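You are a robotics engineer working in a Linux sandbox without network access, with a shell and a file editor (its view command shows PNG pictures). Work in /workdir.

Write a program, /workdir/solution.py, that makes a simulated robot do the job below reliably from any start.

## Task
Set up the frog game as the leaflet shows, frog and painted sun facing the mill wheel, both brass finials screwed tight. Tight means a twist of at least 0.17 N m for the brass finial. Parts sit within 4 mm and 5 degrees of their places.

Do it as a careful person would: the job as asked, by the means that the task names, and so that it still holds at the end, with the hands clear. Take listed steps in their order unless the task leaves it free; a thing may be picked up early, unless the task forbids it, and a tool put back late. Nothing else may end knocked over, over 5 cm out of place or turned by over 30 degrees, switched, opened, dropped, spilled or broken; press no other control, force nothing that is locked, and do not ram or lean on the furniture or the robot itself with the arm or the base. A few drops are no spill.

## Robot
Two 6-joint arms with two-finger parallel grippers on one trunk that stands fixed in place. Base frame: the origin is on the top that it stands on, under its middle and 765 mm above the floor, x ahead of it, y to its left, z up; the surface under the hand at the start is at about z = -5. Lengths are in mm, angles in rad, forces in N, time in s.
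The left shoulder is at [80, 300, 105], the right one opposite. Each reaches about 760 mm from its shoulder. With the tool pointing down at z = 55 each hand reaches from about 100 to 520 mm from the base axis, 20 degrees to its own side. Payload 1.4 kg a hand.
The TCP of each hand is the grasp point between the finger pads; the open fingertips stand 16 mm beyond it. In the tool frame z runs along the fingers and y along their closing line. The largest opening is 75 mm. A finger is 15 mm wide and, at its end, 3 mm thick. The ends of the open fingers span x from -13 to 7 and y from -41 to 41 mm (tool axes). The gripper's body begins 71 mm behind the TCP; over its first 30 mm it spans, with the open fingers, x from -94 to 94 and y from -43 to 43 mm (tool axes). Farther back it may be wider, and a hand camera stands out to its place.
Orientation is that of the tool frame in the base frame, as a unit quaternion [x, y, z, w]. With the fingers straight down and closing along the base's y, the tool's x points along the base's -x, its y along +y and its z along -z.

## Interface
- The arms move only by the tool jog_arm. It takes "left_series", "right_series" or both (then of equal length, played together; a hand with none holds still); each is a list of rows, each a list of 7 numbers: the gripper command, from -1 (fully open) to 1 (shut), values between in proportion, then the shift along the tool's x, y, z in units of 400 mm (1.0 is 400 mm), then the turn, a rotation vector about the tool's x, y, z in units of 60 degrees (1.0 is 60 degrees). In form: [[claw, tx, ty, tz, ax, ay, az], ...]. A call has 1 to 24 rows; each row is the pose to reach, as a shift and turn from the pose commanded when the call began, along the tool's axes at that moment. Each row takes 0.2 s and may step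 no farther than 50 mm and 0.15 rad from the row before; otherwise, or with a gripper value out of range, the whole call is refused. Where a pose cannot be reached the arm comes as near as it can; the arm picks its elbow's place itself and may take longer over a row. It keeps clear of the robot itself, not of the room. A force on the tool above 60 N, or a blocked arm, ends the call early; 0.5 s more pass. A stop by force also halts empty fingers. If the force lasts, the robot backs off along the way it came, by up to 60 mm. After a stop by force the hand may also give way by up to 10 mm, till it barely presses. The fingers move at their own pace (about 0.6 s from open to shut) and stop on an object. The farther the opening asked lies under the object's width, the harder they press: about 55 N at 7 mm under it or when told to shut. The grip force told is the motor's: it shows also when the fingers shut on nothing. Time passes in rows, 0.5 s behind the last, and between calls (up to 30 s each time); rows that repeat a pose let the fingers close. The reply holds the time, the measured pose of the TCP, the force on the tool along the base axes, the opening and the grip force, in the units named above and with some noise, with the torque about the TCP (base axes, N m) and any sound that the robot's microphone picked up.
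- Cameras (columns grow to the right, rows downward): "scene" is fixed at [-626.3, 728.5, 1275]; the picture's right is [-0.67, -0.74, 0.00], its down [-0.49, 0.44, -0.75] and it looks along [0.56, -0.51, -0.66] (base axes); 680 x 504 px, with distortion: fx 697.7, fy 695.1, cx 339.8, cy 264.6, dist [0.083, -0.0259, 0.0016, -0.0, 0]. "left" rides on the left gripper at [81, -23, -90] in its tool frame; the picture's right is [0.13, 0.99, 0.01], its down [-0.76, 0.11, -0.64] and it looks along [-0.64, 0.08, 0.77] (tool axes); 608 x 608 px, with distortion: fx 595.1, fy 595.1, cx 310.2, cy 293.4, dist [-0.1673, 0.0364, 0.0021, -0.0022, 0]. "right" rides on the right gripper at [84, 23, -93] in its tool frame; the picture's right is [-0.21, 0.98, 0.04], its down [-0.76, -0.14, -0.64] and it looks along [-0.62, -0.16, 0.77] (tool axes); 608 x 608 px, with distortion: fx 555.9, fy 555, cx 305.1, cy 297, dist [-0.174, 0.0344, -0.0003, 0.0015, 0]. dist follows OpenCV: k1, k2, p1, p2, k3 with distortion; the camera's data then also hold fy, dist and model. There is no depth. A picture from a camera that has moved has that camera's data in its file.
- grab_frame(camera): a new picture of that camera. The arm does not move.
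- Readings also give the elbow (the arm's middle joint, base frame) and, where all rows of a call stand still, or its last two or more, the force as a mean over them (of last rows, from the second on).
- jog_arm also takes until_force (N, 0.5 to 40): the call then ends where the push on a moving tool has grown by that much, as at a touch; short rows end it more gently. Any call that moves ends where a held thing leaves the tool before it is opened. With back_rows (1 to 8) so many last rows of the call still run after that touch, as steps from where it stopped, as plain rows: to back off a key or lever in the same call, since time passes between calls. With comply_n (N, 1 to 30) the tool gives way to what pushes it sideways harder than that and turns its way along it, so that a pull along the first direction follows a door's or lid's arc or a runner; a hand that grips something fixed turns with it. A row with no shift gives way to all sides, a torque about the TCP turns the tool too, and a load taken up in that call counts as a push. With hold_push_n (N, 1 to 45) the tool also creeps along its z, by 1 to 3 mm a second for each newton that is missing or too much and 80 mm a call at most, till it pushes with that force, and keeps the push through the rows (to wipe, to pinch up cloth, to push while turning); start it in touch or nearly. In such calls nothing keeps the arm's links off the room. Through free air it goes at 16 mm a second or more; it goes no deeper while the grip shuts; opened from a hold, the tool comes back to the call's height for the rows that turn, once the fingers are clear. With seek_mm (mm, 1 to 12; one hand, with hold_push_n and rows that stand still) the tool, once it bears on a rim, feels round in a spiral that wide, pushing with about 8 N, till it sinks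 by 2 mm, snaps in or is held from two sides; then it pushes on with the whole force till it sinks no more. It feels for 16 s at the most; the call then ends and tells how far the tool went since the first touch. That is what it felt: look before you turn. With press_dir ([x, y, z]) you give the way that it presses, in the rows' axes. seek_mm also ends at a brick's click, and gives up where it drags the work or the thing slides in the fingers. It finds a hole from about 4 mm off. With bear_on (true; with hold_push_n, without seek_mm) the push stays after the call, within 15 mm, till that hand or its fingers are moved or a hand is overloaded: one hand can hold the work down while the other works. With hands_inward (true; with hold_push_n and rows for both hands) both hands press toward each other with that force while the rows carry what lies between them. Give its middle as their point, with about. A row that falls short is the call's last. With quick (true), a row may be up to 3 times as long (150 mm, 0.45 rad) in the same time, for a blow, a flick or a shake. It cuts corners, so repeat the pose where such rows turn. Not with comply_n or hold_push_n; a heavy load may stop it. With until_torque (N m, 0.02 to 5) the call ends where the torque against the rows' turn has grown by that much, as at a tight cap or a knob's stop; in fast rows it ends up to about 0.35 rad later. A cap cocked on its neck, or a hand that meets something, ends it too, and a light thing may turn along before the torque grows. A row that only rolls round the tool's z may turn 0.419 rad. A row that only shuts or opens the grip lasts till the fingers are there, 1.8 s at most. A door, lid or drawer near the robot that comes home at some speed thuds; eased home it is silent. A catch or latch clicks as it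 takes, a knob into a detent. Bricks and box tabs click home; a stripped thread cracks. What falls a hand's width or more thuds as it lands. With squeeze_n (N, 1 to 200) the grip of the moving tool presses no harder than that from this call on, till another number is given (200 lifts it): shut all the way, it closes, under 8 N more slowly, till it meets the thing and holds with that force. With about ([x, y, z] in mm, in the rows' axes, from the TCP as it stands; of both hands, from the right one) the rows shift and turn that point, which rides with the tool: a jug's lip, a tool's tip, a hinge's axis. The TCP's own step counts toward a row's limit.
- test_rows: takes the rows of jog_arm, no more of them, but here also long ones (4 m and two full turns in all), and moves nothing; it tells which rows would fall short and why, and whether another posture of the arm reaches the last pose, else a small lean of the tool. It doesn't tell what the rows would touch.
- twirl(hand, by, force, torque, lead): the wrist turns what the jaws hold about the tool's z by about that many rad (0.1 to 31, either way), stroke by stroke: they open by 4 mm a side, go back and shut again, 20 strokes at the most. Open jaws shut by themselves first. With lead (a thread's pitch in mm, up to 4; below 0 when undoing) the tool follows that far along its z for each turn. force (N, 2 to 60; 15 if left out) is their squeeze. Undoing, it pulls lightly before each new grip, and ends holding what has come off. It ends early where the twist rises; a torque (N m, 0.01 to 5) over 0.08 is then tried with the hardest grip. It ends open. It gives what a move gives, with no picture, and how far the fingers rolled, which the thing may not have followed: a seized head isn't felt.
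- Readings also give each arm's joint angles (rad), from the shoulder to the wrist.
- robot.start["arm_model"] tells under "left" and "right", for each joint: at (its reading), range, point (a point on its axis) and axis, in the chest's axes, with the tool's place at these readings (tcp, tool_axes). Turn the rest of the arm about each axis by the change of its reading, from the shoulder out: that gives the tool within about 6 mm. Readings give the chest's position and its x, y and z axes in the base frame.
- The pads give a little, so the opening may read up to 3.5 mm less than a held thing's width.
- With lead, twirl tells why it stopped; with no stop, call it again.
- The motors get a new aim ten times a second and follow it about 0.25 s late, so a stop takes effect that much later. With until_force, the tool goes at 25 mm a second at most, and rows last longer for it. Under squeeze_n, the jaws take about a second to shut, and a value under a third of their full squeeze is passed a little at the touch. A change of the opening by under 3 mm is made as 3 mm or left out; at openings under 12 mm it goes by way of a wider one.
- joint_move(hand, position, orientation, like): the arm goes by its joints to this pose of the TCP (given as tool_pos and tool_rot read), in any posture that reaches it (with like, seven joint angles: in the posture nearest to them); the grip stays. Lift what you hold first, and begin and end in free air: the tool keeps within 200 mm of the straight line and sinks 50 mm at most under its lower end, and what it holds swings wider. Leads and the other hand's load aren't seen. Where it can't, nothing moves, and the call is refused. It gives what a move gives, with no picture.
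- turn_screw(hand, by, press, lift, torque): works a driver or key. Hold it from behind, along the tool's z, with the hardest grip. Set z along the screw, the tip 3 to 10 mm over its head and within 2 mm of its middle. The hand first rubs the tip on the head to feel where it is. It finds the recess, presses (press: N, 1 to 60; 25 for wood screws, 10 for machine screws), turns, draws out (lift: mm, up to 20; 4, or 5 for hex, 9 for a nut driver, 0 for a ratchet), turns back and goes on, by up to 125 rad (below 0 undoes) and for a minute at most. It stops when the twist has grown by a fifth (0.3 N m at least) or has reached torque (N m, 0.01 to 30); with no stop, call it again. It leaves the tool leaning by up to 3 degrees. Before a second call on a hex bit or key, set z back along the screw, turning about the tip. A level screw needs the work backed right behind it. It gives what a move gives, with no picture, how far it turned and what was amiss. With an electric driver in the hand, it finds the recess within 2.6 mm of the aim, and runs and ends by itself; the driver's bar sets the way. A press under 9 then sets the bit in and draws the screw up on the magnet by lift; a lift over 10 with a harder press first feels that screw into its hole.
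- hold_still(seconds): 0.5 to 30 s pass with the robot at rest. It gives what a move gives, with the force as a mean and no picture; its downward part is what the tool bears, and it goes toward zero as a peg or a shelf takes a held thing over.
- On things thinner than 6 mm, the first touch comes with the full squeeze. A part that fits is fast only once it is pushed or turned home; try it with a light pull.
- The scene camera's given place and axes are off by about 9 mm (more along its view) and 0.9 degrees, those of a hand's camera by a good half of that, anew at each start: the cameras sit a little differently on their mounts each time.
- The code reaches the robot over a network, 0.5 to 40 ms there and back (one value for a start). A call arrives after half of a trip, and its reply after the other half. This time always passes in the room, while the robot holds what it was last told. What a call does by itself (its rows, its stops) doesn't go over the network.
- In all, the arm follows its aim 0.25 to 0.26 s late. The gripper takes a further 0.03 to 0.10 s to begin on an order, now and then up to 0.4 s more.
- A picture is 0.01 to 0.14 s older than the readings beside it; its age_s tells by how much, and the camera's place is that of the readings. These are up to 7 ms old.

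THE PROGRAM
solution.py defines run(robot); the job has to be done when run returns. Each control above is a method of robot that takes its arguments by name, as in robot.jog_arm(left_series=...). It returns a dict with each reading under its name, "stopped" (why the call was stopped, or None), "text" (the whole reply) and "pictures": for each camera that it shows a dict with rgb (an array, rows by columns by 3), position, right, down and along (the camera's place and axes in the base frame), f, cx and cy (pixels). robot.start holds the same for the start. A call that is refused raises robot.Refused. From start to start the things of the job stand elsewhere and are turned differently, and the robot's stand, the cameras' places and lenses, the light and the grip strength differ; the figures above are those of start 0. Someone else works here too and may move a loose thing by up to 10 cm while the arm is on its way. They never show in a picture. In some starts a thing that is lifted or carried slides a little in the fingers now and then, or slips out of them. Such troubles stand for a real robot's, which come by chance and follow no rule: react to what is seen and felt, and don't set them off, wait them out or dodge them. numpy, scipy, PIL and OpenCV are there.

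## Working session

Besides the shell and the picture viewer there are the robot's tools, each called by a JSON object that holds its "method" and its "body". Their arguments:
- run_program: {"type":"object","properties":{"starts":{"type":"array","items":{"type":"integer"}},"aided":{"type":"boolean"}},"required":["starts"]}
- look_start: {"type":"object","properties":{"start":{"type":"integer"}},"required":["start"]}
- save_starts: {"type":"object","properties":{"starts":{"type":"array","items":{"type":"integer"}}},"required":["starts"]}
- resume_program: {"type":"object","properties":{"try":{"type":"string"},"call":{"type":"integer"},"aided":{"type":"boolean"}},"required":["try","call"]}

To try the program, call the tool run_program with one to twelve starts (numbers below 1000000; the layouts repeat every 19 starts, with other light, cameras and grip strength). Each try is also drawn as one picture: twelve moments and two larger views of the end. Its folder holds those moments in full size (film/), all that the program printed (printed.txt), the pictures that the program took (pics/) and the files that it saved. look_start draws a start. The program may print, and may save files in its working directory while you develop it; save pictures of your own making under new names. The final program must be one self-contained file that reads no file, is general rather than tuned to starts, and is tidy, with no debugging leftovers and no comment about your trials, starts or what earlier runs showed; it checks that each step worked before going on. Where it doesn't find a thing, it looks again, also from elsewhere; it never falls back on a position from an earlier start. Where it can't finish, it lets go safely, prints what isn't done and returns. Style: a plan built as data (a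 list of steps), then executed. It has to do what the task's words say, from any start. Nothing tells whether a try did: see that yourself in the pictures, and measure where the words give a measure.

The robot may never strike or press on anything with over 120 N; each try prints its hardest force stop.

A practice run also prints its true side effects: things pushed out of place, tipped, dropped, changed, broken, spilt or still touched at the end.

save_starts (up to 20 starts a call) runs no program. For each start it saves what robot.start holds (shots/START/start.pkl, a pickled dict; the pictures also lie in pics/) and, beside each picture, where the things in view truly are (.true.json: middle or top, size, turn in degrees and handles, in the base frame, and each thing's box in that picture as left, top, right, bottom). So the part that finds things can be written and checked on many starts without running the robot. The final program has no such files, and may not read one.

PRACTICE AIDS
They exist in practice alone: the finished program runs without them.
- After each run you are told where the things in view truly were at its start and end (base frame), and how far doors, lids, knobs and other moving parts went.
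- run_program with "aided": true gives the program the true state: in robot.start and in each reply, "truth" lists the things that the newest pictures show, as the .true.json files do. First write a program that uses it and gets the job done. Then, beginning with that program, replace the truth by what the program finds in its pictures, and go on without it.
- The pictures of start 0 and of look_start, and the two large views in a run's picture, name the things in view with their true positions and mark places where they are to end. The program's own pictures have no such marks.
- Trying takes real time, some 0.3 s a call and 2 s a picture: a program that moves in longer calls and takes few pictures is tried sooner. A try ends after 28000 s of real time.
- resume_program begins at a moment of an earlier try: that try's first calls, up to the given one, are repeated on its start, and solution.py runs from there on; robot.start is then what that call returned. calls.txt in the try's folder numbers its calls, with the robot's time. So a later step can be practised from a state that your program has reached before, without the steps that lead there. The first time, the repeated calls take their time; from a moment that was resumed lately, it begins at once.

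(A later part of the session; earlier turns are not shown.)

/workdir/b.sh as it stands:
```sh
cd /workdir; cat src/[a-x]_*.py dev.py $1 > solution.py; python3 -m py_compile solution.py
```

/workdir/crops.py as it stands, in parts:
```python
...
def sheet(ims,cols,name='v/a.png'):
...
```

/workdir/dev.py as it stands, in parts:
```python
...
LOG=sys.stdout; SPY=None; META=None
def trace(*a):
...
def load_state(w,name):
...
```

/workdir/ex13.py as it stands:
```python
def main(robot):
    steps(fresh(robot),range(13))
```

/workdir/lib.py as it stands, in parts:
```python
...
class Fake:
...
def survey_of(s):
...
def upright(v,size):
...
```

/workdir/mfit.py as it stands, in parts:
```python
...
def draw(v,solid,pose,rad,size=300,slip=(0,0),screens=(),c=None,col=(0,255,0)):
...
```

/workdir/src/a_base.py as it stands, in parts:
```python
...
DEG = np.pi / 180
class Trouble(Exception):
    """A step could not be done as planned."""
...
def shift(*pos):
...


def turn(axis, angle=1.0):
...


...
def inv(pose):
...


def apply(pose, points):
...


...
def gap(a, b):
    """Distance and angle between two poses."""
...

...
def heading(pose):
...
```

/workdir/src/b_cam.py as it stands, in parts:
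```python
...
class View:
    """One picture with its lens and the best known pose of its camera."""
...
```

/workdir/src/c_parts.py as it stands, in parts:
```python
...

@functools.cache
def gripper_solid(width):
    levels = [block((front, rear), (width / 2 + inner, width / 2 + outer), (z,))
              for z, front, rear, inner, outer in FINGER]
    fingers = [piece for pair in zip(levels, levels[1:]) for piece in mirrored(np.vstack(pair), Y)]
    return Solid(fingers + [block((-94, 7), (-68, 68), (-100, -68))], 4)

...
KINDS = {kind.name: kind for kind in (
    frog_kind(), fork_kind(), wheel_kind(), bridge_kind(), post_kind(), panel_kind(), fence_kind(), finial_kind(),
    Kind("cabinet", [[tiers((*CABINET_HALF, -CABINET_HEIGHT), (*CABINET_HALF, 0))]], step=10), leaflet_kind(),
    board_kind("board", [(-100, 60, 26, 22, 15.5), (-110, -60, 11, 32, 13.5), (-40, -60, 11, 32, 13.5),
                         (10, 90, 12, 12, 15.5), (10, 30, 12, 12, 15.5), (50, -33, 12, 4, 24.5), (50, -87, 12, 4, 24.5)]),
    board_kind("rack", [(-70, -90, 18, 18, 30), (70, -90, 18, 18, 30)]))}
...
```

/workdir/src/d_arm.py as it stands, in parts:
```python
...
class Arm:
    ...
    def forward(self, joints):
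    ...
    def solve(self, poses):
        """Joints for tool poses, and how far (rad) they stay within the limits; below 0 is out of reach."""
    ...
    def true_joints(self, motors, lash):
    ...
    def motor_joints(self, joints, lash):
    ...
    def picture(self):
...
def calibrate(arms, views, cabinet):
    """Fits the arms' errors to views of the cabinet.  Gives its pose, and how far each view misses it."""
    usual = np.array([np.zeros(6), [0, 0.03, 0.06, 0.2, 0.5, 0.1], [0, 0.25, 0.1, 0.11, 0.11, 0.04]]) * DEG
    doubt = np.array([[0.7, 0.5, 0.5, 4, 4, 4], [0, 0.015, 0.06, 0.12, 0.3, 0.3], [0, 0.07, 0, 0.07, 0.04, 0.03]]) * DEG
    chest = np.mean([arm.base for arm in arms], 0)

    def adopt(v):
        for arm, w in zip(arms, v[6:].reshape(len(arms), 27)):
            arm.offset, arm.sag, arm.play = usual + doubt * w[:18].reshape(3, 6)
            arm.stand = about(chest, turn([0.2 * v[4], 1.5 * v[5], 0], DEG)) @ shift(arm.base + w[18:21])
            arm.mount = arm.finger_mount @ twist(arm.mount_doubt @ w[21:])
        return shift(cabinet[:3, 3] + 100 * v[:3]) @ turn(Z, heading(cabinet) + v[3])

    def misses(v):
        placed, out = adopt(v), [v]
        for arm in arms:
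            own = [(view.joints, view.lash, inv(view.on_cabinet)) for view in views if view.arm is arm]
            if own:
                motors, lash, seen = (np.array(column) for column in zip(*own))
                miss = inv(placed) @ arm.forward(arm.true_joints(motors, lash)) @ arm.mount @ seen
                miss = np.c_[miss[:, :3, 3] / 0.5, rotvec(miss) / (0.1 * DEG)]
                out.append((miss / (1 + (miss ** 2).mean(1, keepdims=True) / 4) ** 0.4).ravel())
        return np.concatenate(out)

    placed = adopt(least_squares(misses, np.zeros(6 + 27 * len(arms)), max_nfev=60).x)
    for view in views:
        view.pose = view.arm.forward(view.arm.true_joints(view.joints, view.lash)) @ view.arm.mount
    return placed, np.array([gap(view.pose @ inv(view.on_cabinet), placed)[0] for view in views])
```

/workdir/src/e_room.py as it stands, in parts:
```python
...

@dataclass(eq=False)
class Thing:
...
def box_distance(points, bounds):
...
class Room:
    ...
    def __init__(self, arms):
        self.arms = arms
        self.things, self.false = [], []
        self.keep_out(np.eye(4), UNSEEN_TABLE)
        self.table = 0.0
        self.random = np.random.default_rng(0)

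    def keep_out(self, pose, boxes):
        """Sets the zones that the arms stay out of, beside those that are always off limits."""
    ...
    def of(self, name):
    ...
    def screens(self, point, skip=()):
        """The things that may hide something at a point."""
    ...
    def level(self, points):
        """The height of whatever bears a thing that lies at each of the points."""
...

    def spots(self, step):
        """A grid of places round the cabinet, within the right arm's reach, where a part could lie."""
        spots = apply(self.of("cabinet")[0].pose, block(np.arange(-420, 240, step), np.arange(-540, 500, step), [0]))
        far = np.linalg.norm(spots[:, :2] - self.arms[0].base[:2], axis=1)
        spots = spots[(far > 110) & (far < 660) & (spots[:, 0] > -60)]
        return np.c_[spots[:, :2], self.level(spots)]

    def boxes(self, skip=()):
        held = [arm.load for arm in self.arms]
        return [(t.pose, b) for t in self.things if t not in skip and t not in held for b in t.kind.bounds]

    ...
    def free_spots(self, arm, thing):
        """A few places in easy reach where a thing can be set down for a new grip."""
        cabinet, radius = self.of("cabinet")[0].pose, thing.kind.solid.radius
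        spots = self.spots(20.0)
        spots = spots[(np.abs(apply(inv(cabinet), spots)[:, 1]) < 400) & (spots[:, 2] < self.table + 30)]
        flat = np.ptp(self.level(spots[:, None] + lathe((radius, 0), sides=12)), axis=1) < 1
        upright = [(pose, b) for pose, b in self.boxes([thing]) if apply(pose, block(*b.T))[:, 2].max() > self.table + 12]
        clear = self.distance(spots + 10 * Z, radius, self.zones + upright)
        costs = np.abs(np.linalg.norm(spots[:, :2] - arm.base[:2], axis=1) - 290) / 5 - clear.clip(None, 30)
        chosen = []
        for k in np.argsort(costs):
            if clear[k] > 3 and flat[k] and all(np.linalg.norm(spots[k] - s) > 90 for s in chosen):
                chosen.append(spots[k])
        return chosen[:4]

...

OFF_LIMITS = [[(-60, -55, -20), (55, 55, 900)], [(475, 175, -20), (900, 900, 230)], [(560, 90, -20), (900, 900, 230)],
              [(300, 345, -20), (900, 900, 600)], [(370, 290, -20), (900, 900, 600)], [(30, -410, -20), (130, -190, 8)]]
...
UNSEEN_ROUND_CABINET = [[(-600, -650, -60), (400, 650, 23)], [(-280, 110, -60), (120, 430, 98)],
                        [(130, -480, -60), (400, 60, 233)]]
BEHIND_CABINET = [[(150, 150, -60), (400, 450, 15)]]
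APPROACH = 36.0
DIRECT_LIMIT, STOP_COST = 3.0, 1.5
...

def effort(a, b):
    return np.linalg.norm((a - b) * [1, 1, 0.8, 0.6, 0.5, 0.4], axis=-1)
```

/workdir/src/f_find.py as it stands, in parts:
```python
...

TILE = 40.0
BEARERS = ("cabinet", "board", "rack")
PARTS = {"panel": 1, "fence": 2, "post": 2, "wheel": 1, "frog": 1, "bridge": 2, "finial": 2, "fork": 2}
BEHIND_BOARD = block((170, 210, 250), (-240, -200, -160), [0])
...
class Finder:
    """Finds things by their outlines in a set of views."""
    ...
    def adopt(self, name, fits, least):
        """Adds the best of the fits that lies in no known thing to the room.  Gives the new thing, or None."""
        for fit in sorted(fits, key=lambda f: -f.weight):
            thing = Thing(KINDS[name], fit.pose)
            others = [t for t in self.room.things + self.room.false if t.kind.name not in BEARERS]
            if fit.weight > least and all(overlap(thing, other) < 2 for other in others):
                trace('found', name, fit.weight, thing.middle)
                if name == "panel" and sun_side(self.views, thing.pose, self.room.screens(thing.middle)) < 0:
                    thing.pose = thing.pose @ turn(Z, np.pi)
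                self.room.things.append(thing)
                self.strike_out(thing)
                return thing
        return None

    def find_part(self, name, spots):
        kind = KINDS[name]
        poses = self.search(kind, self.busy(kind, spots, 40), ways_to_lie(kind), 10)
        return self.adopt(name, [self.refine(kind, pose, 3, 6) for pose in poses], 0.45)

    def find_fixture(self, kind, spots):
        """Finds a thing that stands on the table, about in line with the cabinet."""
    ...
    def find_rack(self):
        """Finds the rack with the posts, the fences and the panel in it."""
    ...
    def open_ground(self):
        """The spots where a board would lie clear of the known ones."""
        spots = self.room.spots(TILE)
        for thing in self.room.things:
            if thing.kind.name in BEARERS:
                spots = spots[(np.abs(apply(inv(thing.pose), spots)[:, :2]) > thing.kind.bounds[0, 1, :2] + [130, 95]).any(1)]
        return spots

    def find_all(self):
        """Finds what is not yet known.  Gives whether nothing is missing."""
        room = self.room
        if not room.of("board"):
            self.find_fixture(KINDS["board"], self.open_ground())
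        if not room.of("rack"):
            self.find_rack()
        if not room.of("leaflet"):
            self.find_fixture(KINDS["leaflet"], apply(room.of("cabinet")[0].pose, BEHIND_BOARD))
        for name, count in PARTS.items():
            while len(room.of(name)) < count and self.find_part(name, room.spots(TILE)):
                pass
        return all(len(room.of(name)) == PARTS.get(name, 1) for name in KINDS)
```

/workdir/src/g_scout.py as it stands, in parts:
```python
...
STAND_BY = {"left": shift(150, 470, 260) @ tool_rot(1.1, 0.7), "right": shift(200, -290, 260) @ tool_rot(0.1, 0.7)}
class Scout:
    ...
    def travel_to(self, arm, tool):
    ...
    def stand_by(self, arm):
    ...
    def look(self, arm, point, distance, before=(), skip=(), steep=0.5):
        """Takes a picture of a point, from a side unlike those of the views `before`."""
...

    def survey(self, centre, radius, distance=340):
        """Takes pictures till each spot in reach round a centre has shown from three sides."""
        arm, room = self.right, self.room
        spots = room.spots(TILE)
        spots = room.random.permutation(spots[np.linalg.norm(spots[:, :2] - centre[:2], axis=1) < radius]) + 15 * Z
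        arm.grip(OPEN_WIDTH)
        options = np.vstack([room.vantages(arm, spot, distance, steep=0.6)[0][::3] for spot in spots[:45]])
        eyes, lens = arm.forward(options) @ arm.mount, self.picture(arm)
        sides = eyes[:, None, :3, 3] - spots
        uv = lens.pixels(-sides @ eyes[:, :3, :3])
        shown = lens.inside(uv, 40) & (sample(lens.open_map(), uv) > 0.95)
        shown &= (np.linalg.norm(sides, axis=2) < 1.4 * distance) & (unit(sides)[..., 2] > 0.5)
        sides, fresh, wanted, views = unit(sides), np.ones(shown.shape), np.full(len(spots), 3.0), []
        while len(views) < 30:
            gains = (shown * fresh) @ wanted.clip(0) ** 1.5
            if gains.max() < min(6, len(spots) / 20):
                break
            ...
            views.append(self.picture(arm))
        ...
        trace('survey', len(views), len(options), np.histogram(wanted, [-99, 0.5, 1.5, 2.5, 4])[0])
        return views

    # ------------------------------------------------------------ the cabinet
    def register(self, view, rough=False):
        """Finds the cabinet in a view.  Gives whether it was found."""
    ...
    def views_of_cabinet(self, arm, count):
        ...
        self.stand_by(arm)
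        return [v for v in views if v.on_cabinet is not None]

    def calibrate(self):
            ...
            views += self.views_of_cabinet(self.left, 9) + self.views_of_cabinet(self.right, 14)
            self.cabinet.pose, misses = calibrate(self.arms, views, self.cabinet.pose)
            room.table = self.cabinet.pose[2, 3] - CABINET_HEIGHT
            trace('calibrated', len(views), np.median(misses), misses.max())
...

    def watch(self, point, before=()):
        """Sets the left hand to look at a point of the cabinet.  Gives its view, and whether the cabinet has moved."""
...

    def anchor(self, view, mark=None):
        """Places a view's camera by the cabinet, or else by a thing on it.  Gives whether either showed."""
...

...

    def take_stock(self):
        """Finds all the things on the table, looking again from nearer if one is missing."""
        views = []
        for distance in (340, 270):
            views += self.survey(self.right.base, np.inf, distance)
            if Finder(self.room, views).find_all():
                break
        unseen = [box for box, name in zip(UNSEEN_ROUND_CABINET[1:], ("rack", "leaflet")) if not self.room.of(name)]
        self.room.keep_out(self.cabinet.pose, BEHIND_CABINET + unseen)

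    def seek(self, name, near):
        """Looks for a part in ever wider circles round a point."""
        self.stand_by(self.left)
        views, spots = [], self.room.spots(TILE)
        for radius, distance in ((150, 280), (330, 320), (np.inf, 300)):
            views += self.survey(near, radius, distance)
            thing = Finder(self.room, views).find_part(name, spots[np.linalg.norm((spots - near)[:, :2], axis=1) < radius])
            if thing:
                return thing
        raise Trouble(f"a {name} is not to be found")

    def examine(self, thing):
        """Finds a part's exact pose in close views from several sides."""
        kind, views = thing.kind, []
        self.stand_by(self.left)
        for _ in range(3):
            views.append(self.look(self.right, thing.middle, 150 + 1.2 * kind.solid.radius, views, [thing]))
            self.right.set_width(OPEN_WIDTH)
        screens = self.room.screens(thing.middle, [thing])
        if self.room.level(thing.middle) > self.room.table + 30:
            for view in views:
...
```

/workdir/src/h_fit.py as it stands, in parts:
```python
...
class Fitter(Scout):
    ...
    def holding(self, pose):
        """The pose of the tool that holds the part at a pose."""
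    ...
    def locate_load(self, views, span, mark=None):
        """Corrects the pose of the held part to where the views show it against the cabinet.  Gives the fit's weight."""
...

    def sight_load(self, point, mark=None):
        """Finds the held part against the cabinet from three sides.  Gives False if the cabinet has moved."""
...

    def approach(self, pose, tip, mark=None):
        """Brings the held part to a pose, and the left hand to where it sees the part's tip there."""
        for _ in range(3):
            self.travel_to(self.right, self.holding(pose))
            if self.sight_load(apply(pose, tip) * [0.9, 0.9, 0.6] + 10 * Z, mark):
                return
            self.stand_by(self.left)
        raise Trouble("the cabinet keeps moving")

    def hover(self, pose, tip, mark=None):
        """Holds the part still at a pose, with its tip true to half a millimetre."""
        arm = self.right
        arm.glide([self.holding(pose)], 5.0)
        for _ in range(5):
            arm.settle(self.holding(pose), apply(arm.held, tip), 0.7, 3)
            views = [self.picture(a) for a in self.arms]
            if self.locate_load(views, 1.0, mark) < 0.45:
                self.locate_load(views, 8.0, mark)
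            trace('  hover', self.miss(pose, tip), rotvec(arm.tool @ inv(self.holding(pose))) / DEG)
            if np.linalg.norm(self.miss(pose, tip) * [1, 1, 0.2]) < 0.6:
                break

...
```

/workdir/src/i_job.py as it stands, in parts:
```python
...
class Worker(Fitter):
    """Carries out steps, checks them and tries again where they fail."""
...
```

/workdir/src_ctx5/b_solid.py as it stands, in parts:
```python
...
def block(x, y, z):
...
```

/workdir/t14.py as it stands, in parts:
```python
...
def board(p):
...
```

```bash
cd /workdir; grep "calibrated\|fingers" runs/033_start0/log.txt; grep "register left\|MOVED" runs/033_start0/log.txt | head -24 | cut -c1-80 | paste - -;  grep "register right" runs/033_start0/log.txt | head -20 | cut -c1-80 | paste - -; cat > mv.py <<'E'
from mfit import *
def records(t):
    f=open(f'/workdir/runs/{t}/meta.pkl','rb'); out=[]
    while True:
        try: out.append(pickle.load(f))
        except Exception: return out
def view_of(t,d):
    v=View.__new__(View); v.__dict__.update(d); v.cache={}; v.arm=type('A',(),dict(name=d['hand']))
    v.rgb=cv2.imread(f"/workdir/runs/{t}/pics/{d['n']:03d}_{d['hand']}.png")[...,::-1].copy()
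    v.screens=[(gripper_solid(round(d['width']) if k==0 else 30),T,1.0+2*k) for k,T in enumerate(d['tools'])]; return v
def views_of(t,a,b): return [view_of(t,r[2]) for r in records(t) if r[0]=='view' and a<=r[1]<=b]
def state_of(t,n):
    w=Worker(Fake(0)); load_state(w,f'/workdir/runs/{t}/s{n}.pkl')
    for a in w.arms: a.motors=a.motor_joints(a.solve(STAND_BY[a.name])[0],0)
    return w
if __name__=='__main__':
    t=sys.argv[1]; size=int(sys.argv[2]); ims=[]; RR=records(t)
    for n in sys.argv[3:]:
        if n[0]=='v': ims+=[upright(v,size) for v in views_of(t,*[int(x) for x in (n[1:].split('-')*2)[:2]])]; continue
        _,_,D,name,pose,slips,score,things=[r for r in RR if r[0]=='fit' and r[1]==int(n)][-1]; S=KINDS[name].solid
        ims+=[draw(view_of(t,d),S,pose,S.radius*1.3+8,size,sl) for d,sl in zip(D,slips)]
    sheet(ims,min(len(ims),1500//size))
E
```

```text
27 fingers left 0.83 [7.5 -1.0 -3.0] [0.2 0.0 0.2]
59 fingers right 0.70 [1.9 5.8 2.9] [-0.4 -0.3 -0.5]
60 calibrated 21 0.60 1.17
9     register left True 721 766 [4.6 -8.6 31.4]	12     register left True 679 710 [17.3 -19.1 58.6]
14     register left True 102 551 [-28.2 143.5 42.0]	17     register left True 538 541 [3.8 -38.2 54.3]
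19     register left True 569 627 [-5.4 -25.8 62.6]	21     register left True 81 804 [-3.4 1.8 2.5]
23     register left True 680 773 [17.7 -11.0 35.1]	25     register left True 727 759 [27.4 -16.7 42.4]
27     register left True 97 575 [-13.0 133.5 38.8]	257     register left False 504 556 [-1.8 -0.5 -0.3]
260     register left False 490 527 [-1.8 -0.8 1.1]	267     register left False 483 520 [-1.9 -0.8 1.1]
270     register left False 488 519 [-1.8 -0.8 1.1]	273     register left False 479 516 [-1.8 -0.8 1.1]
287     register left False 484 520 [-1.8 -0.8 1.1]	311     register left False 446 480 [-1.8 0.0 -0.7]
313     register left False 393 431 [8.1 -2.8 -0.2]	313 CABINET MOVED 8.56 0.34
319     register left False 449 475 [-9.8 2.7 -0.4]	319 CABINET MOVED 10.15 0.14
325     register left False 453 480 [-0.2 -0.2 -0.8]	327     register left False 389 425 [9.3 -2.9 -0.2]
327 CABINET MOVED 9.75 0.26	358     register left False 449 471 [-9.2 2.9 -0.6]
6     register right True 692 765 [12.7 -5.2 -1.1]	31     register right True 688 751 [0.8 -0.3 -0.8]
33     register right True 691 784 [6.3 7.4 2.3]	36     register right True 661 721 [1.0 -5.6 -0.8]
38     register right True 414 495 [0.8 -10.7 -2.5]	41     register right True 440 483 [11.4 -0.6 5.8]
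43     register right True 501 532 [8.8 3.7 -1.4]	45     register right True 458 487 [-3.5 -3.1 -2.5]
47     register right True 449 477 [0.9 4.7 -2.4]	49     register right True 449 544 [-3.6 -1.3 -3.4]
51     register right True 683 744 [0.1 -6.6 -1.5]	53     register right True 698 772 [0.9 0.1 -0.9]
55     register right True 712 750 [5.9 1.5 2.0]	57     register right True 439 521 [12.9 -0.7 4.0]
59     register right True 701 751 [7.2 3.7 1.8]	261     register right False 151 157 [0.3 -1.1 0.2]
267     register right False 146 155 [0.1 -0.6 0.6]	270     register right False 146 155 [0.2 -1.1 0.4]
273     register right False 144 153 [0.3 -1.0 0.7]	287     register right False 209 217 [-0.3 0.1 0.3]
```

```bash
cd /workdir; python3 - <<'E'
p='src/f_find.py'; s=open(p).read()
s=s.replace("""    def find_part(self, name, spots):""","""    def find_part(self, name, spots, least):""").replace("for pose in poses], 0.45)\n\n    def find_fixture","for pose in poses], least)\n\n    def find_fixture")
s=s.replace("self.room.things + self.room.false","self.room.things")
a=s.index("    def find_all(")
s=s[:a]+'''    def find_fixtures(self):
        """Finds the big things that are not yet known.  Gives whether none is missing."""
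        room = self.room
        if not room.of("board"):
            self.find_fixture(KINDS["board"], self.open_ground())
        if not room.of("rack"):
            self.find_rack()
        if not room.of("leaflet"):
            self.find_fixture(KINDS["leaflet"], apply(room.of("cabinet")[0].pose, BEHIND_BOARD))
        return all(room.of(name) for name in ("board", "rack", "leaflet"))

    def find_parts(self, spots, least):
        """Finds the parts that are not yet known.  Gives whether none is missing."""
        for name, count in PARTS.items():
            while len(self.room.of(name)) < count and self.find_part(name, spots, least):
                pass
        return all(len(self.room.of(name)) == count for name, count in PARTS.items())
'''
s=s.replace("self.room.spots(TILE)","self.room.spots()")
open(p,'w').write(s)
p='src/e_room.py'; s=open(p).read()
s=s.replace("self.things, self.false = [], []","self.things = []")
a=s.index("    def spots("); b=s.index("    def boxes(")
s=s[:a]+'''    def spots(self, centre=(0, 0), radius=np.inf, step=TILE):
        """A grid of places on the table, within the right arm's reach, where a part could lie."""
        cabinet = self.of("cabinet")[0].pose
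        grid = block(np.arange(-420, 200, step), np.arange(-540, 500, step), [0])
        spots = apply(cabinet, grid[box_distance(grid, np.array(BEHIND_CABINET[0])) > 20])
        far = np.linalg.norm(spots[:, :2] - self.arms[0].base[:2], axis=1)
        spots = spots[(far > 110) & (far < 660) & (spots[:, 0] > -60) & (np.hypot(*(spots[:, :2] - centre[:2]).T) < radius)]
        return np.c_[spots[:, :2], self.level(spots)]

'''+s[b:]
s=s.replace("self.spots(20.0)","self.spots(step=20.0)")
a=s.index("OFF_LIMITS = "); b=s.index("def effort(")
consts=s[a:b]; s=s[:a]+s[b:]
s=s.replace("@dataclass(eq=False)",consts.replace("APPROACH = 36.0","APPROACH, TILE = 36.0, 40.0")+"@dataclass(eq=False)",1)
open(p,'w').write(s)
p='src/f_find.py'; s=open(p).read(); s=s.replace("TILE = 40.0\n",""); open(p,'w').write(s)
p='src/g_scout.py'; s=open(p).read()
s=s.replace('''    def survey(self, centre, radius, distance=340):
        """Takes pictures till each spot in reach round a centre has shown from three sides."""
        arm, room = self.right, self.room
        spots = room.spots(TILE)
        spots = room.random.permutation(spots[np.linalg.norm(spots[:, :2] - centre[:2], axis=1) < radius]) + 15 * Z
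''','''    def survey(self, spots, distance, times=3.0):
        """Takes pictures till each of the spots has shown from several sides."""
        arm, room = self.right, self.room
        spots = room.random.permutation(spots) + 15 * Z
''').replace("np.full(len(spots), 3.0)","np.full(len(spots), times)").replace("while len(views) < 30:","while len(views) < 20:").replace("min(6, len(spots) / 20)","min(8, len(spots) / 40)")
a=s.index("    def take_stock("); b=s.index("    def examine(")
s=s[:a]+'''    def take_stock(self):
        """Finds the things on the table, looking again if one is missing."""
        room, views = self.room, []
        for distance in (380, 330):
            views += self.survey(room.spots(), distance, 2.0)
            if Finder(room, views).find_fixtures():
                break
        unseen = [box for box, name in zip(UNSEEN_ROUND_CABINET[1:], ("rack", "leaflet")) if not room.of(name)]
        room.keep_out(self.cabinet.pose, UNSEEN_ROUND_CABINET[:1] + unseen)
        spots = room.spots(*[arg for board in room.of("board") for arg in (board.middle, 310)])
        for distance, least in ((310, 0.56), (260, 0.5)):
            views += self.survey(spots, distance)
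            if Finder(room, views).find_parts(spots, least):
                break
        room.keep_out(self.cabinet.pose, BEHIND_CABINET + unseen)

    def seek(self, name, near):
        """Looks for a part in ever wider circles round a point."""
        self.stand_by(self.left)
        views = []
        for radius, distance, least in ((150, 280, 0.55), (330, 320, 0.52), (np.inf, 300, 0.46)):
            spots = self.room.spots(near, radius)
            if len(spots):
                views += self.survey(spots, distance)
                thing = Finder(self.room, views).find_part(name, spots, least)
                if thing:
                    return thing
        raise Trouble(f"a {name} is not to be found")

'''+s[b:]
a=s.index("    def watch("); b=s.index("    def anchor(")
s=s[:a]+'''    def watch(self, arm, point, distance, before=(), steep=0.3):
        """Sets a hand to look at a point in the cabinet's frame, such that the cabinet is found in its view."""
        tried = list(before)
        for farther in (1, 1, 1.3, 1.5):
            view = self.look(arm, apply(self.cabinet.pose, point), distance * farther, tried, [self.cabinet], steep)
            if self.register(view) or self.register(view, rough=True):
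                return view
            tried.append(view)
            point = 0.6 * point
        raise Trouble("the cabinet is not to be seen")

    def follow_cabinet(self):
        """Looks where the cabinet stands now, with all that is fitted to it."""
        self.stand_by(self.left)
        view = self.watch(self.right, -30 * X, 330, steep=0.7)
        seen = view.pose @ inv(view.on_cabinet)
        trace('CABINET', gap(seen, self.cabinet.pose))
        if gap(seen, self.cabinet.pose)[0] > 2.5 or gap(seen, self.cabinet.pose)[1] > DEG:
            self.cabinet.pose = shift(*seen[:2, 3], self.cabinet.pose[2, 3]) @ turn(Z, heading(seen))
            for thing in self.room.things:
                if thing.seat is not None:
                    thing.pose = self.cabinet.pose @ thing.seat

'''+s[b:]
s=s.replace("""        return [v for v in views if v.on_cabinet is not None]
""","""        return views
""")
s=s.replace("""            self.cabinet.pose, misses = calibrate(self.arms, views, self.cabinet.pose)
""","""            calibrate(self.arms, views, self.cabinet)
            views = [view for view in views if self.register(view, rough=True)]
            misses = calibrate(self.arms, views, self.cabinet)
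""")
open(p,'w').write(s)
p='src/d_arm.py'; s=open(p).read()
s=s.replace('''"""Fits the arms' errors to views of the cabinet.  Gives its pose, and how far each view misses it."""''','''"""Fits the arms' errors and the cabinet's pose to the views that show it.  Gives how far each misses it."""''')
s=s.replace("""    chest = np.mean([arm.base for arm in arms], 0)
""","""    chest, showing = np.mean([arm.base for arm in arms], 0), [view for view in views if view.on_cabinet is not None]
""")
s=s.replace("return shift(cabinet[:3, 3] + 100 * v[:3]) @ turn(Z, heading(cabinet) + v[3])","return shift(cabinet.pose[:3, 3] + 100 * v[:3]) @ turn(Z, heading(cabinet.pose) + v[3])")
s=s.replace("for view in views if view.arm is arm]","for view in showing if view.arm is arm]")
s=s.replace("    placed = adopt(least_squares(","    cabinet.pose = adopt(least_squares(").replace("inv(view.on_cabinet), placed)[0] for view in views])","inv(view.on_cabinet), cabinet.pose)[0] for view in showing])")
s=s.replace("""        view.pose = view.arm.forward(view.arm.true_joints(view.joints, view.lash)) @ view.arm.mount
""","""        tool = view.arm.forward(view.arm.true_joints(view.joints, view.lash))
        view.pose, view.screens[0] = tool @ view.arm.mount, (view.screens[0][0], tool, 1.0)
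""")
open(p,'w').write(s)
p='src/h_fit.py'; s=open(p).read()
a=s.index("    def sight_load("); b=s.index("    def hover(")
s=s[:a]+'''    def approach(self, pose, tip, mark=None):
        """Brings the held part to a pose and finds it there from three sides; the left hand stays to watch.

        If the part is not where it should be against the cabinet, the cabinet has been moved or the part has slid.
        """
        arm, point = self.right, apply(pose, tip) * [0.9, 0.9, 0.6] + 10 * Z
        for sure in (False, True):
            self.travel_to(arm, self.holding(pose))
            held, views = arm.held, [self.watch(self.left, point, 260)]
            far, angle = gap(views[0].pose @ inv(views[0].on_cabinet), self.cabinet.pose)
            if sure or (far < 20 and angle < 4 * DEG):
                views += [self.watch(self.left, point, 260, views), self.picture(arm)]
                if self.locate_load(views, 6.0, mark) > 0.45 and (sure or gap(held, arm.held)[0] < 7):
                    return
                if sure and self.locate_load(views, 15.0, mark) > 0.35:
                    return
            arm.held = held
            self.follow_cabinet()
        raise Trouble(f"the {arm.load.kind.name} is not to be seen in the fingers")

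'''+s[b:]
open(p,'w').write(s)
E
cat > t35.py <<'E'
from mv import *
import lib,io
def rerun(t,n,upto):
    w=state_of(t,n); V=[v for v in views_of(t,66,upto) if v.on_cabinet is None]; return w,V
for job in sys.argv[1:]:
    if ':' in job: t,n,u=job.split(':'); w,V=rerun(t,n,int(u))
    else: w,V,T,W=survey_of(int(job))
    room=w.room; room.things=room.things[:1]; lib.LOG=io.StringIO(); F=Finder(room,V); t0=time.time()
    F.find_fixtures(); ok=F.find_parts(room.spots(room.of('board')[0].middle,310),.5)
    print(job,ok,' '.join(l.split()[1][:3]+l.split()[2][1:] for l in lib.LOG.getvalue().strip().split('\n')),int(time.time()-t0))
E
export OMP_NUM_THREADS=1; python3 t35.py 033_start0:215:143 033_start3:214:141 & python3 t35.py 033_start10:131:131 14; wait
```

```text
[ WARN:0@0.708] global loadsave.cpp:275 findDecoder imread_('/workdir/runs/033_start10/pics/066_right.png'): can't open/read file: check file path/integrity
Traceback (most recent call last):
  File "/workdir/t35.py", line 6, in <module>
    if ':' in job: t,n,u=job.split(':'); w,V=rerun(t,n,int(u))
                                             ~~~~~^^^^^^^^^^^^
  File "/workdir/t35.py", line 4, in rerun
    w=state_of(t,n); V=[v for v in views_of(t,66,upto) if v.on_cabinet is None]; return w,V
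                                   ~~~~~~~~^^^^^^^^^^^
  File "/workdir/mv.py", line 11, in views_of
    def views_of(t,a,b): return [view_of(t,r[2]) for r in records(t) if r[0]=='view' and a<=r[1]<=b]
                                 ~~~~~~~^^^^^^^^
  File "/workdir/mv.py", line 9, in view_of
    v.rgb=cv2.imread(f"/workdir/runs/{t}/pics/{d['n']:03d}_{d['hand']}.png")[...,::-1].copy()
          ~~~~~~~~~~~~~~~~~~~~~~~~~~~~~~~~~~~~~~~~~~~~~~~~~~~~~~~~~~~~~~~~~~^^^^^^^^^^
TypeError: 'NoneType' object is not subscriptable
[ WARN:0@0.736] global loadsave.cpp:275 findDecoder imread_('/workdir/runs/033_start0/pics/069_right.png'): can't open/read file: check file path/integrity
Traceback (most recent call last):
  File "/workdir/t35.py", line 6, in <module>
    if ':' in job: t,n,u=job.split(':'); w,V=rerun(t,n,int(u))
                                             ~~~~~^^^^^^^^^^^^
  File "/workdir/t35.py", line 4, in rerun
    w=state_of(t,n); V=[v for v in views_of(t,66,upto) if v.on_cabinet is None]; return w,V
                                   ~~~~~~~~^^^^^^^^^^^
  File "/workdir/mv.py", line 11, in views_of
    def views_of(t,a,b): return [view_of(t,r[2]) for r in records(t) if r[0]=='view' and a<=r[1]<=b]
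                                 ~~~~~~~^^^^^^^^
  File "/workdir/mv.py", line 9, in view_of
    v.rgb=cv2.imread(f"/workdir/runs/{t}/pics/{d['n']:03d}_{d['hand']}.png")[...,::-1].copy()
          ~~~~~~~~~~~~~~~~~~~~~~~~~~~~~~~~~~~~~~~~~~~~~~~~~~~~~~~~~~~~~~~~~~^^^^^^^^^^
TypeError: 'NoneType' object is not subscriptable
```

```bash
cd /workdir; ls runs/033_start0/pics/*.png | sed 's/.*\///;s/_.*//' | tr '\n' ' '; echo; grep -n grab runs/033_start0/calls.txt | head -3;  grep -c grab runs/033_start0/calls.txt; python3 -c "
from mv import *
print([r[1] for r in records('033_start0') if r[0]=='view'][:60])"
```

```text
000 000 000 008 012 016 019 023 025 028 030 033 035 040 043 047 049 053 056 058 061 063 066 068 071 073 076 079 082 084 088 091 094 096 098 101 104 107 112 114 119 123 126 130 133 135 138 141 145 148 152 155 157 161 165 169 171 174 177 179 181 183 185 187 192 194 196 198 201 204 206 208 210 213 216 218 220 222 225 227 230 233 237 241 243 245 248 251 253 256 259 263 267 280 283 285 288 298 301 302 308 309 311 312 314 315 328 329 334 337 340 346 355 357 364 370 372 385 388 390 396 405 412 414 420 432 435 437 442 453 455 461 467 470 481 484 487 493 502 508 510 517 528 531 533 537 546 548 555 562 564 576 579 581 587 596 602 604 610 622 625 627 632 641 644 650 656 658 669 672 675 677 679 682 684 687 689 691 693 
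6:6 12.7 s grab_frame
9:9 19.4 s grab_frame
12:12 25.8 s grab_frame
176
[6, 9, 12, 14, 17, 19, 21, 23, 25, 27, 31, 33, 36, 38, 41, 43, 45, 47, 49, 51, 53, 55, 57, 59, 62, 64, 66, 69, 72, 74, 76, 78, 80, 83, 85, 89, 91, 95, 98, 101, 104, 107, 109, 111, 114, 117, 120, 123, 126, 128, 131, 135, 138, 140, 143, 145, 147, 149, 151, 153]
```

```bash
cd /workdir; python3 - <<'E'
p='mv.py'; s=open(p).read()
s=s.replace("def records(t):","@functools.cache\ndef files(t):\n    F=sorted(glob.glob(f'/workdir/runs/{t}/pics/*.png'),key=lambda f:int(f.split('/')[-1].split('_')[0])); F=[f for f in F if '/000_' not in f]\n    return dict(zip([r[1] for r in records(t) if r[0]=='view'],F))\n@functools.cache\ndef records(t):")
s=s.replace('''f"/workdir/runs/{t}/pics/{d['n']:03d}_{d['hand']}.png"''',"files(t)[d['n']]")
open(p,'w').write(s)
E
export OMP_NUM_THREADS=1; python3 t35.py 033_start0:215:143 033_start3:214:141 & python3 t35.py 033_start10:131:131 14; wait
```

```text
033_start10:131:131 True boa.81 rac.77 pos.81 pos.86 fen.86 fen.77 pan.86 lea.91 whe.69 fro.70 bri.81 bri.75 fin.72 fin.62 for.76 for.73 31
14 False boa.77 rac.62 pos.86 pos.90 fen.87 fen.73 pan.87 lea.94 whe.61 bri.79 bri.76 fin.68 fin.66 for.73 23
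033_start0:215:143 True boa.76 rac.72 pos.90 pos.91 fen.86 fen.85 pan.85 lea.96 whe.70 fro.71 bri.80 bri.68 fin.73 fin.73 for.72 for.72 32
033_start3:214:141 True boa.80 rac.80 pos.85 pos.85 fen.88 fen.86 pan.88 lea.86 whe.73 fro.67 bri.81 bri.73 fin.69 fin.65 for.75 for.71 24
```

```bash
cd /workdir; sh b.sh ex13.py; rm -rf runs/033*/pics runs/0[0-2]*/pics runs/0*/views.pkl
```

```text
(no output)
```

{"method": "run_program", "body": {"starts": [0,10,3,14], "aided": true}}

```text
start 0: the program ran to its end; ended at 122 s after 60 calls; force stops 0; side effects: none; picture: runs/034_start0/film.png
truly, at the start (base frame, mm): frog game cabinet middle [431.0, -191.0, 26.0], turned -88.0 degrees; grooved post middle [227.0, -6.0, 73.0], turned 91.0 degrees; side fence middle [289.0, 118.0, 59.0], turned -86.0 degrees; mill fork middle [364.0, -384.0, 30.0], turned -88.0 degrees; arched bridge middle [198.0, -594.0, 10.0], turned -136.0 degrees; grooved post middle [367.0, 3.0, 73.0], turned 94.0 degrees; side fence middle [293.0, 58.0, 59.0], turned -86.0 degrees; mill fork middle [358.0, -420.0, 29.0], turned 8.0 degrees; arched bridge middle [337.0, -570.0, 12.0], turned 53.0 degrees; sun panel middle [295.0, 172.0, 70.0], turned -171.0 degrees; mill wheel middle [502.0, -530.0, 20.0], turned -81.0 degrees; brass frog middle [258.0, -418.0, 38.0], turned 92.0 degrees; brass finial middle [513.0, -435.0, 20.0], turned 106.0 degrees; brass finial middle [231.0, -364.0, 20.0], turned 125.0 degrees; unsealed sauce bottle middle [527.0, 358.0, 102.0], turned 55.0 degrees; frog board middle [357.0, -474.0, 11.0], turned -88.0 degrees
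truly, at the end (base frame, mm): frog game cabinet middle [431.0, -191.0, 26.0], turned -88.0 degrees; grooved post middle [227.0, -6.0, 73.0], turned 91.0 degrees; side fence middle [289.0, 118.0, 59.0], turned -86.0 degrees; mill fork middle [364.0, -384.0, 30.0], turned -88.0 degrees; arched bridge middle [198.0, -594.0, 10.0], turned -136.0 degrees; grooved post middle [367.0, 3.0, 73.0], turned 94.0 degrees; side fence middle [293.0, 58.0, 59.0], turned -86.0 degrees; mill fork middle [358.0, -420.0, 29.0], turned 8.0 degrees; arched bridge middle [337.0, -570.0, 12.0], turned 53.0 degrees; sun panel middle [295.0, 172.0, 70.0], turned -171.0 degrees; mill wheel middle [502.0, -530.0, 20.0], turned -81.0 degrees; brass frog middle [258.0, -418.0, 38.0], turned 92.0 degrees; brass finial middle [513.0, -435.0, 20.0], turned 106.0 degrees; brass finial middle [231.0, -364.0, 20.0], turned 125.0 degrees; capper bell middle [347.0, 496.0, 260.0], slid to -0.0 (shut 0.0, open 20.0); crown capper middle [347.0, 511.0, 180.0], turned 2.0 degrees
truly, parts that move: capper bell slides from 0 (shut) to 20 (open) mm: -0 at the start, -0 to -0 on the way, -0 at the end
), cabinet.pose)[0] for view in showing])
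           ^^^^^^
NameError: name 'placed' is not defined

start 10: the program ran to its end; ended at 125 s after 63 calls; force stops 0; side effects: none; picture: runs/034_start10/film.png
truly, at the start (base frame, mm): frog game cabinet middle [404.0, -251.0, 30.0], turned -94.0 degrees; grooved post middle [273.0, -46.0, 78.0], turned -91.0 degrees; side fence middle [344.0, 73.0, 64.0], turned -91.0 degrees; mill fork middle [315.0, -435.0, 34.0], turned -86.0 degrees; arched bridge middle [121.0, -635.0, 24.0], turned 140.0 degrees; grooved post middle [413.0, -48.0, 78.0], turned -176.0 degrees; side fence middle [343.0, 13.0, 64.0], turned -91.0 degrees; mill fork middle [311.0, -495.0, 34.0], turned -94.0 degrees; arched bridge middle [251.0, -641.0, 16.0], turned 138.0 degrees; sun panel middle [345.0, 133.0, 77.0], turned -1.0 degrees; mill wheel middle [302.0, -552.0, 24.0], turned -94.0 degrees; brass frog middle [247.0, -422.0, 42.0], turned 112.0 degrees; brass finial middle [403.0, -590.0, 24.0], turned 21.0 degrees; crown capper middle [402.0, 456.0, 184.0], turned -4.0 degrees; unsealed sauce bottle middle [552.0, 213.0, 106.0], turned -37.0 degrees; frog board middle [299.0, -524.0, 16.0], turned -94.0 degrees
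truly, at the end (base frame, mm): frog game cabinet middle [404.0, -251.0, 30.0], turned -94.0 degrees; grooved post middle [273.0, -46.0, 78.0], turned -91.0 degrees; side fence middle [344.0, 73.0, 64.0], turned -91.0 degrees; mill fork middle [315.0, -435.0, 34.0], turned -86.0 degrees; arched bridge middle [121.0, -635.0, 24.0], turned 140.0 degrees; grooved post middle [413.0, -48.0, 78.0], turned -176.0 degrees; side fence middle [343.0, 13.0, 64.0], turned -91.0 degrees; mill fork middle [311.0, -495.0, 34.0], turned -94.0 degrees; arched bridge middle [251.0, -641.0, 16.0], turned 138.0 degrees; sun panel middle [345.0, 133.0, 77.0], turned -1.0 degrees; mill wheel middle [302.0, -552.0, 24.0], turned -94.0 degrees; brass frog middle [247.0, -422.0, 42.0], turned 112.0 degrees; brass finial middle [403.0, -590.0, 24.0], turned 21.0 degrees; frog board middle [299.0, -524.0, 16.0], turned -94.0 degrees; fence board middle [344.0, 43.0, 19.0], turned -91.0 degrees
truly, parts that move: capper bell slides from 0 (shut) to 20 (open) mm: -0 at the start, -0 to -0 on the way, -0 at the end; capper lever turns from -80 (shut) to 20 (open) degrees: -80 at the start, -80 to -80 on the way, -80 at the end
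), cabinet.pose)[0] for view in showing])
           ^^^^^^
NameError: name 'placed' is not defined

start 3: the program ran to its end; ended at 138 s after 65 calls; force stops 0; side effects: none; picture: runs/034_start3/film.png
truly, at the start (base frame, mm): frog game cabinet middle [400.0, -336.0, 27.0], turned -96.0 degrees; grooved post middle [272.0, -115.0, 75.0], turned -171.0 degrees; side fence middle [334.0, 9.0, 61.0], turned -86.0 degrees; mill fork middle [306.0, -518.0, 31.0], turned -96.0 degrees; arched bridge middle [123.0, -645.0, 13.0], turned 53.0 degrees; grooved post middle [412.0, -106.0, 75.0], turned 94.0 degrees; side fence middle [338.0, -50.0, 61.0], turned -86.0 degrees; mill fork middle [275.0, -563.0, 30.0], turned -74.0 degrees; arched bridge middle [223.0, -541.0, 31.0], turned 68.0 degrees; sun panel middle [330.0, 69.0, 74.0], turned 4.0 degrees; mill wheel middle [419.0, -655.0, 21.0], turned 159.0 degrees; brass frog middle [206.0, -457.0, 30.0], turned 46.0 degrees; brass finial middle [490.0, -569.0, 10.0], turned 83.0 degrees; brass finial middle [284.0, -691.0, 21.0], turned -104.0 degrees; crown capper middle [414.0, 371.0, 181.0], turned -6.0 degrees; frog board middle [287.0, -606.0, 13.0], turned -96.0 degrees
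truly, at the end (base frame, mm): frog game cabinet middle [400.0, -336.0, 27.0], turned -96.0 degrees; grooved post middle [272.0, -115.0, 75.0], turned -171.0 degrees; side fence middle [334.0, 9.0, 61.0], turned -86.0 degrees; mill fork middle [306.0, -518.0, 31.0], turned -96.0 degrees; arched bridge middle [123.0, -645.0, 13.0], turned 53.0 degrees; grooved post middle [412.0, -106.0, 75.0], turned 94.0 degrees; side fence middle [338.0, -50.0, 61.0], turned -86.0 degrees; mill fork middle [275.0, -563.0, 30.0], turned -74.0 degrees; arched bridge middle [223.0, -541.0, 31.0], turned 68.0 degrees; sun panel middle [330.0, 69.0, 74.0], turned 4.0 degrees; mill wheel middle [419.0, -655.0, 21.0], turned 159.0 degrees; brass frog middle [206.0, -457.0, 30.0], turned 46.0 degrees; brass finial middle [490.0, -569.0, 10.0], turned 83.0 degrees; brass finial middle [284.0, -691.0, 21.0], turned -104.0 degrees; fence board middle [336.0, -20.0, 16.0], turned -86.0 degrees; frog board middle [287.0, -606.0, 13.0], turned -96.0 degrees
), cabinet.pose)[0] for view in showing])
           ^^^^^^
NameError: name 'placed' is not defined

start 14: the program ran to its end; ended at 99 s after 59 calls; force stops 0; side effects: none; picture: runs/034_start14/film.png
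truly, at the start (base frame, mm): frog game cabinet middle [357.0, -353.0, 30.0], turned -102.0 degrees; grooved post middle [247.0, -134.0, 77.0], turned 163.0 degrees; side fence middle [341.0, -32.0, 63.0], turned -102.0 degrees; mill fork middle [243.0, -522.0, 34.0], turned -102.0 degrees; arched bridge middle [18.0, -672.0, 13.0], turned -33.0 degrees; grooved post middle [384.0, -164.0, 77.0], turned 164.0 degrees; side fence middle [328.0, -90.0, 63.0], turned -102.0 degrees; mill fork middle [254.0, -563.0, 33.0], turned 67.0 degrees; arched bridge middle [148.0, -713.0, 16.0], turned 145.0 degrees; sun panel middle [354.0, 27.0, 76.0], turned -12.0 degrees; mill wheel middle [280.0, -620.0, 23.0], turned -154.0 degrees; brass frog middle [-2.0, -480.0, 20.0], turned 168.0 degrees; brass finial middle [381.0, -557.0, 24.0], turned -134.0 degrees; brass finial middle [275.0, -690.0, 24.0], turned -53.0 degrees; crown capper middle [456.0, 348.0, 184.0], turned -12.0 degrees; capper bell middle [452.0, 333.0, 264.0], slid to -0.0 (shut 0.0, open 20.0)
truly, at the end (base frame, mm): frog game cabinet middle [357.0, -353.0, 30.0], turned -102.0 degrees; grooved post middle [247.0, -134.0, 77.0], turned 163.0 degrees; side fence middle [341.0, -32.0, 63.0], turned -102.0 degrees; mill fork middle [243.0, -522.0, 34.0], turned -102.0 degrees; arched bridge middle [18.0, -672.0, 13.0], turned -33.0 degrees; grooved post middle [384.0, -164.0, 77.0], turned 164.0 degrees; side fence middle [328.0, -90.0, 63.0], turned -102.0 degrees; mill fork middle [254.0, -563.0, 33.0], turned 67.0 degrees; arched bridge middle [148.0, -713.0, 16.0], turned 145.0 degrees; sun panel middle [354.0, 27.0, 76.0], turned -12.0 degrees; mill wheel middle [280.0, -620.0, 23.0], turned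 -154.0 degrees; brass frog middle [-2.0, -480.0, 20.0], turned 168.0 degrees; brass finial middle [381.0, -557.0, 24.0], turned -134.0 degrees; brass finial middle [275.0, -690.0, 24.0], turned -53.0 degrees; capper bell middle [452.0, 333.0, 264.0], slid to -0.0 (shut 0.0, open 20.0); crown capper middle [456.0, 348.0, 184.0], turned -12.0 degrees
truly, parts that move: capper bell slides from 0 (shut) to 20 (open) mm: -0 at the start, -0 to -0 on the way, -0 at the end; capper lever turns from -80 (shut) to 20 (open) degrees: -80 at the start, -80 to -80 on the way, -80 at the end
), cabinet.pose)[0] for view in showing])
           ^^^^^^
NameError: name 'placed' is not defined
```

```bash
cd /workdir; sed -i 's/    return placed, np.array(\[gap/    return np.array([gap/' src/d_arm.py; cat > chk.py <<'E'
import dis,builtins,runpy,ast,re
src=open('solution.py').read(); g=runpy.run_path('solution.py')
def walk(c):
    for i in dis.get_instructions(c):
        if i.opname=='LOAD_GLOBAL' and i.argval not in g and not hasattr(builtins,i.argval): print('UNDEFINED',i.argval,c.co_name)
    for k in c.co_consts:
        if hasattr(k,'co_code'): walk(k)
walk(compile(src,'s','exec'))
T=ast.parse(src); defined={n.attr for n in ast.walk(T) if isinstance(n,ast.Attribute) and isinstance(n.ctx,ast.Store)}|{n.name for n in ast.walk(T) if isinstance(n,ast.FunctionDef)}|{x.id for c in ast.walk(T) if isinstance(c,ast.ClassDef) for n in c.body if isinstance(n,(ast.AnnAssign,ast.Assign)) for x in ast.walk(n) if isinstance(x,ast.Name)}
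for n in ast.walk(T):
    if isinstance(n,ast.Attribute) and (getattr(n.value,'id',None) or getattr(n.value,'attr',None)) in('self','arm','room','thing','kind','move','view','step','right','left','fit','worker') and n.attr not in defined and n.attr not in('__dict__',): print('ATTR?',n.attr,n.lineno)
E
echo 'cd /workdir; cat src/[a-x]_*.py dev.py $1 > solution.py; python3 chk.py' > b.sh; sh b.sh ex13.py
```

```text
ATTR? min 1303
ATTR? min 969
ATTR? clip 1304
```

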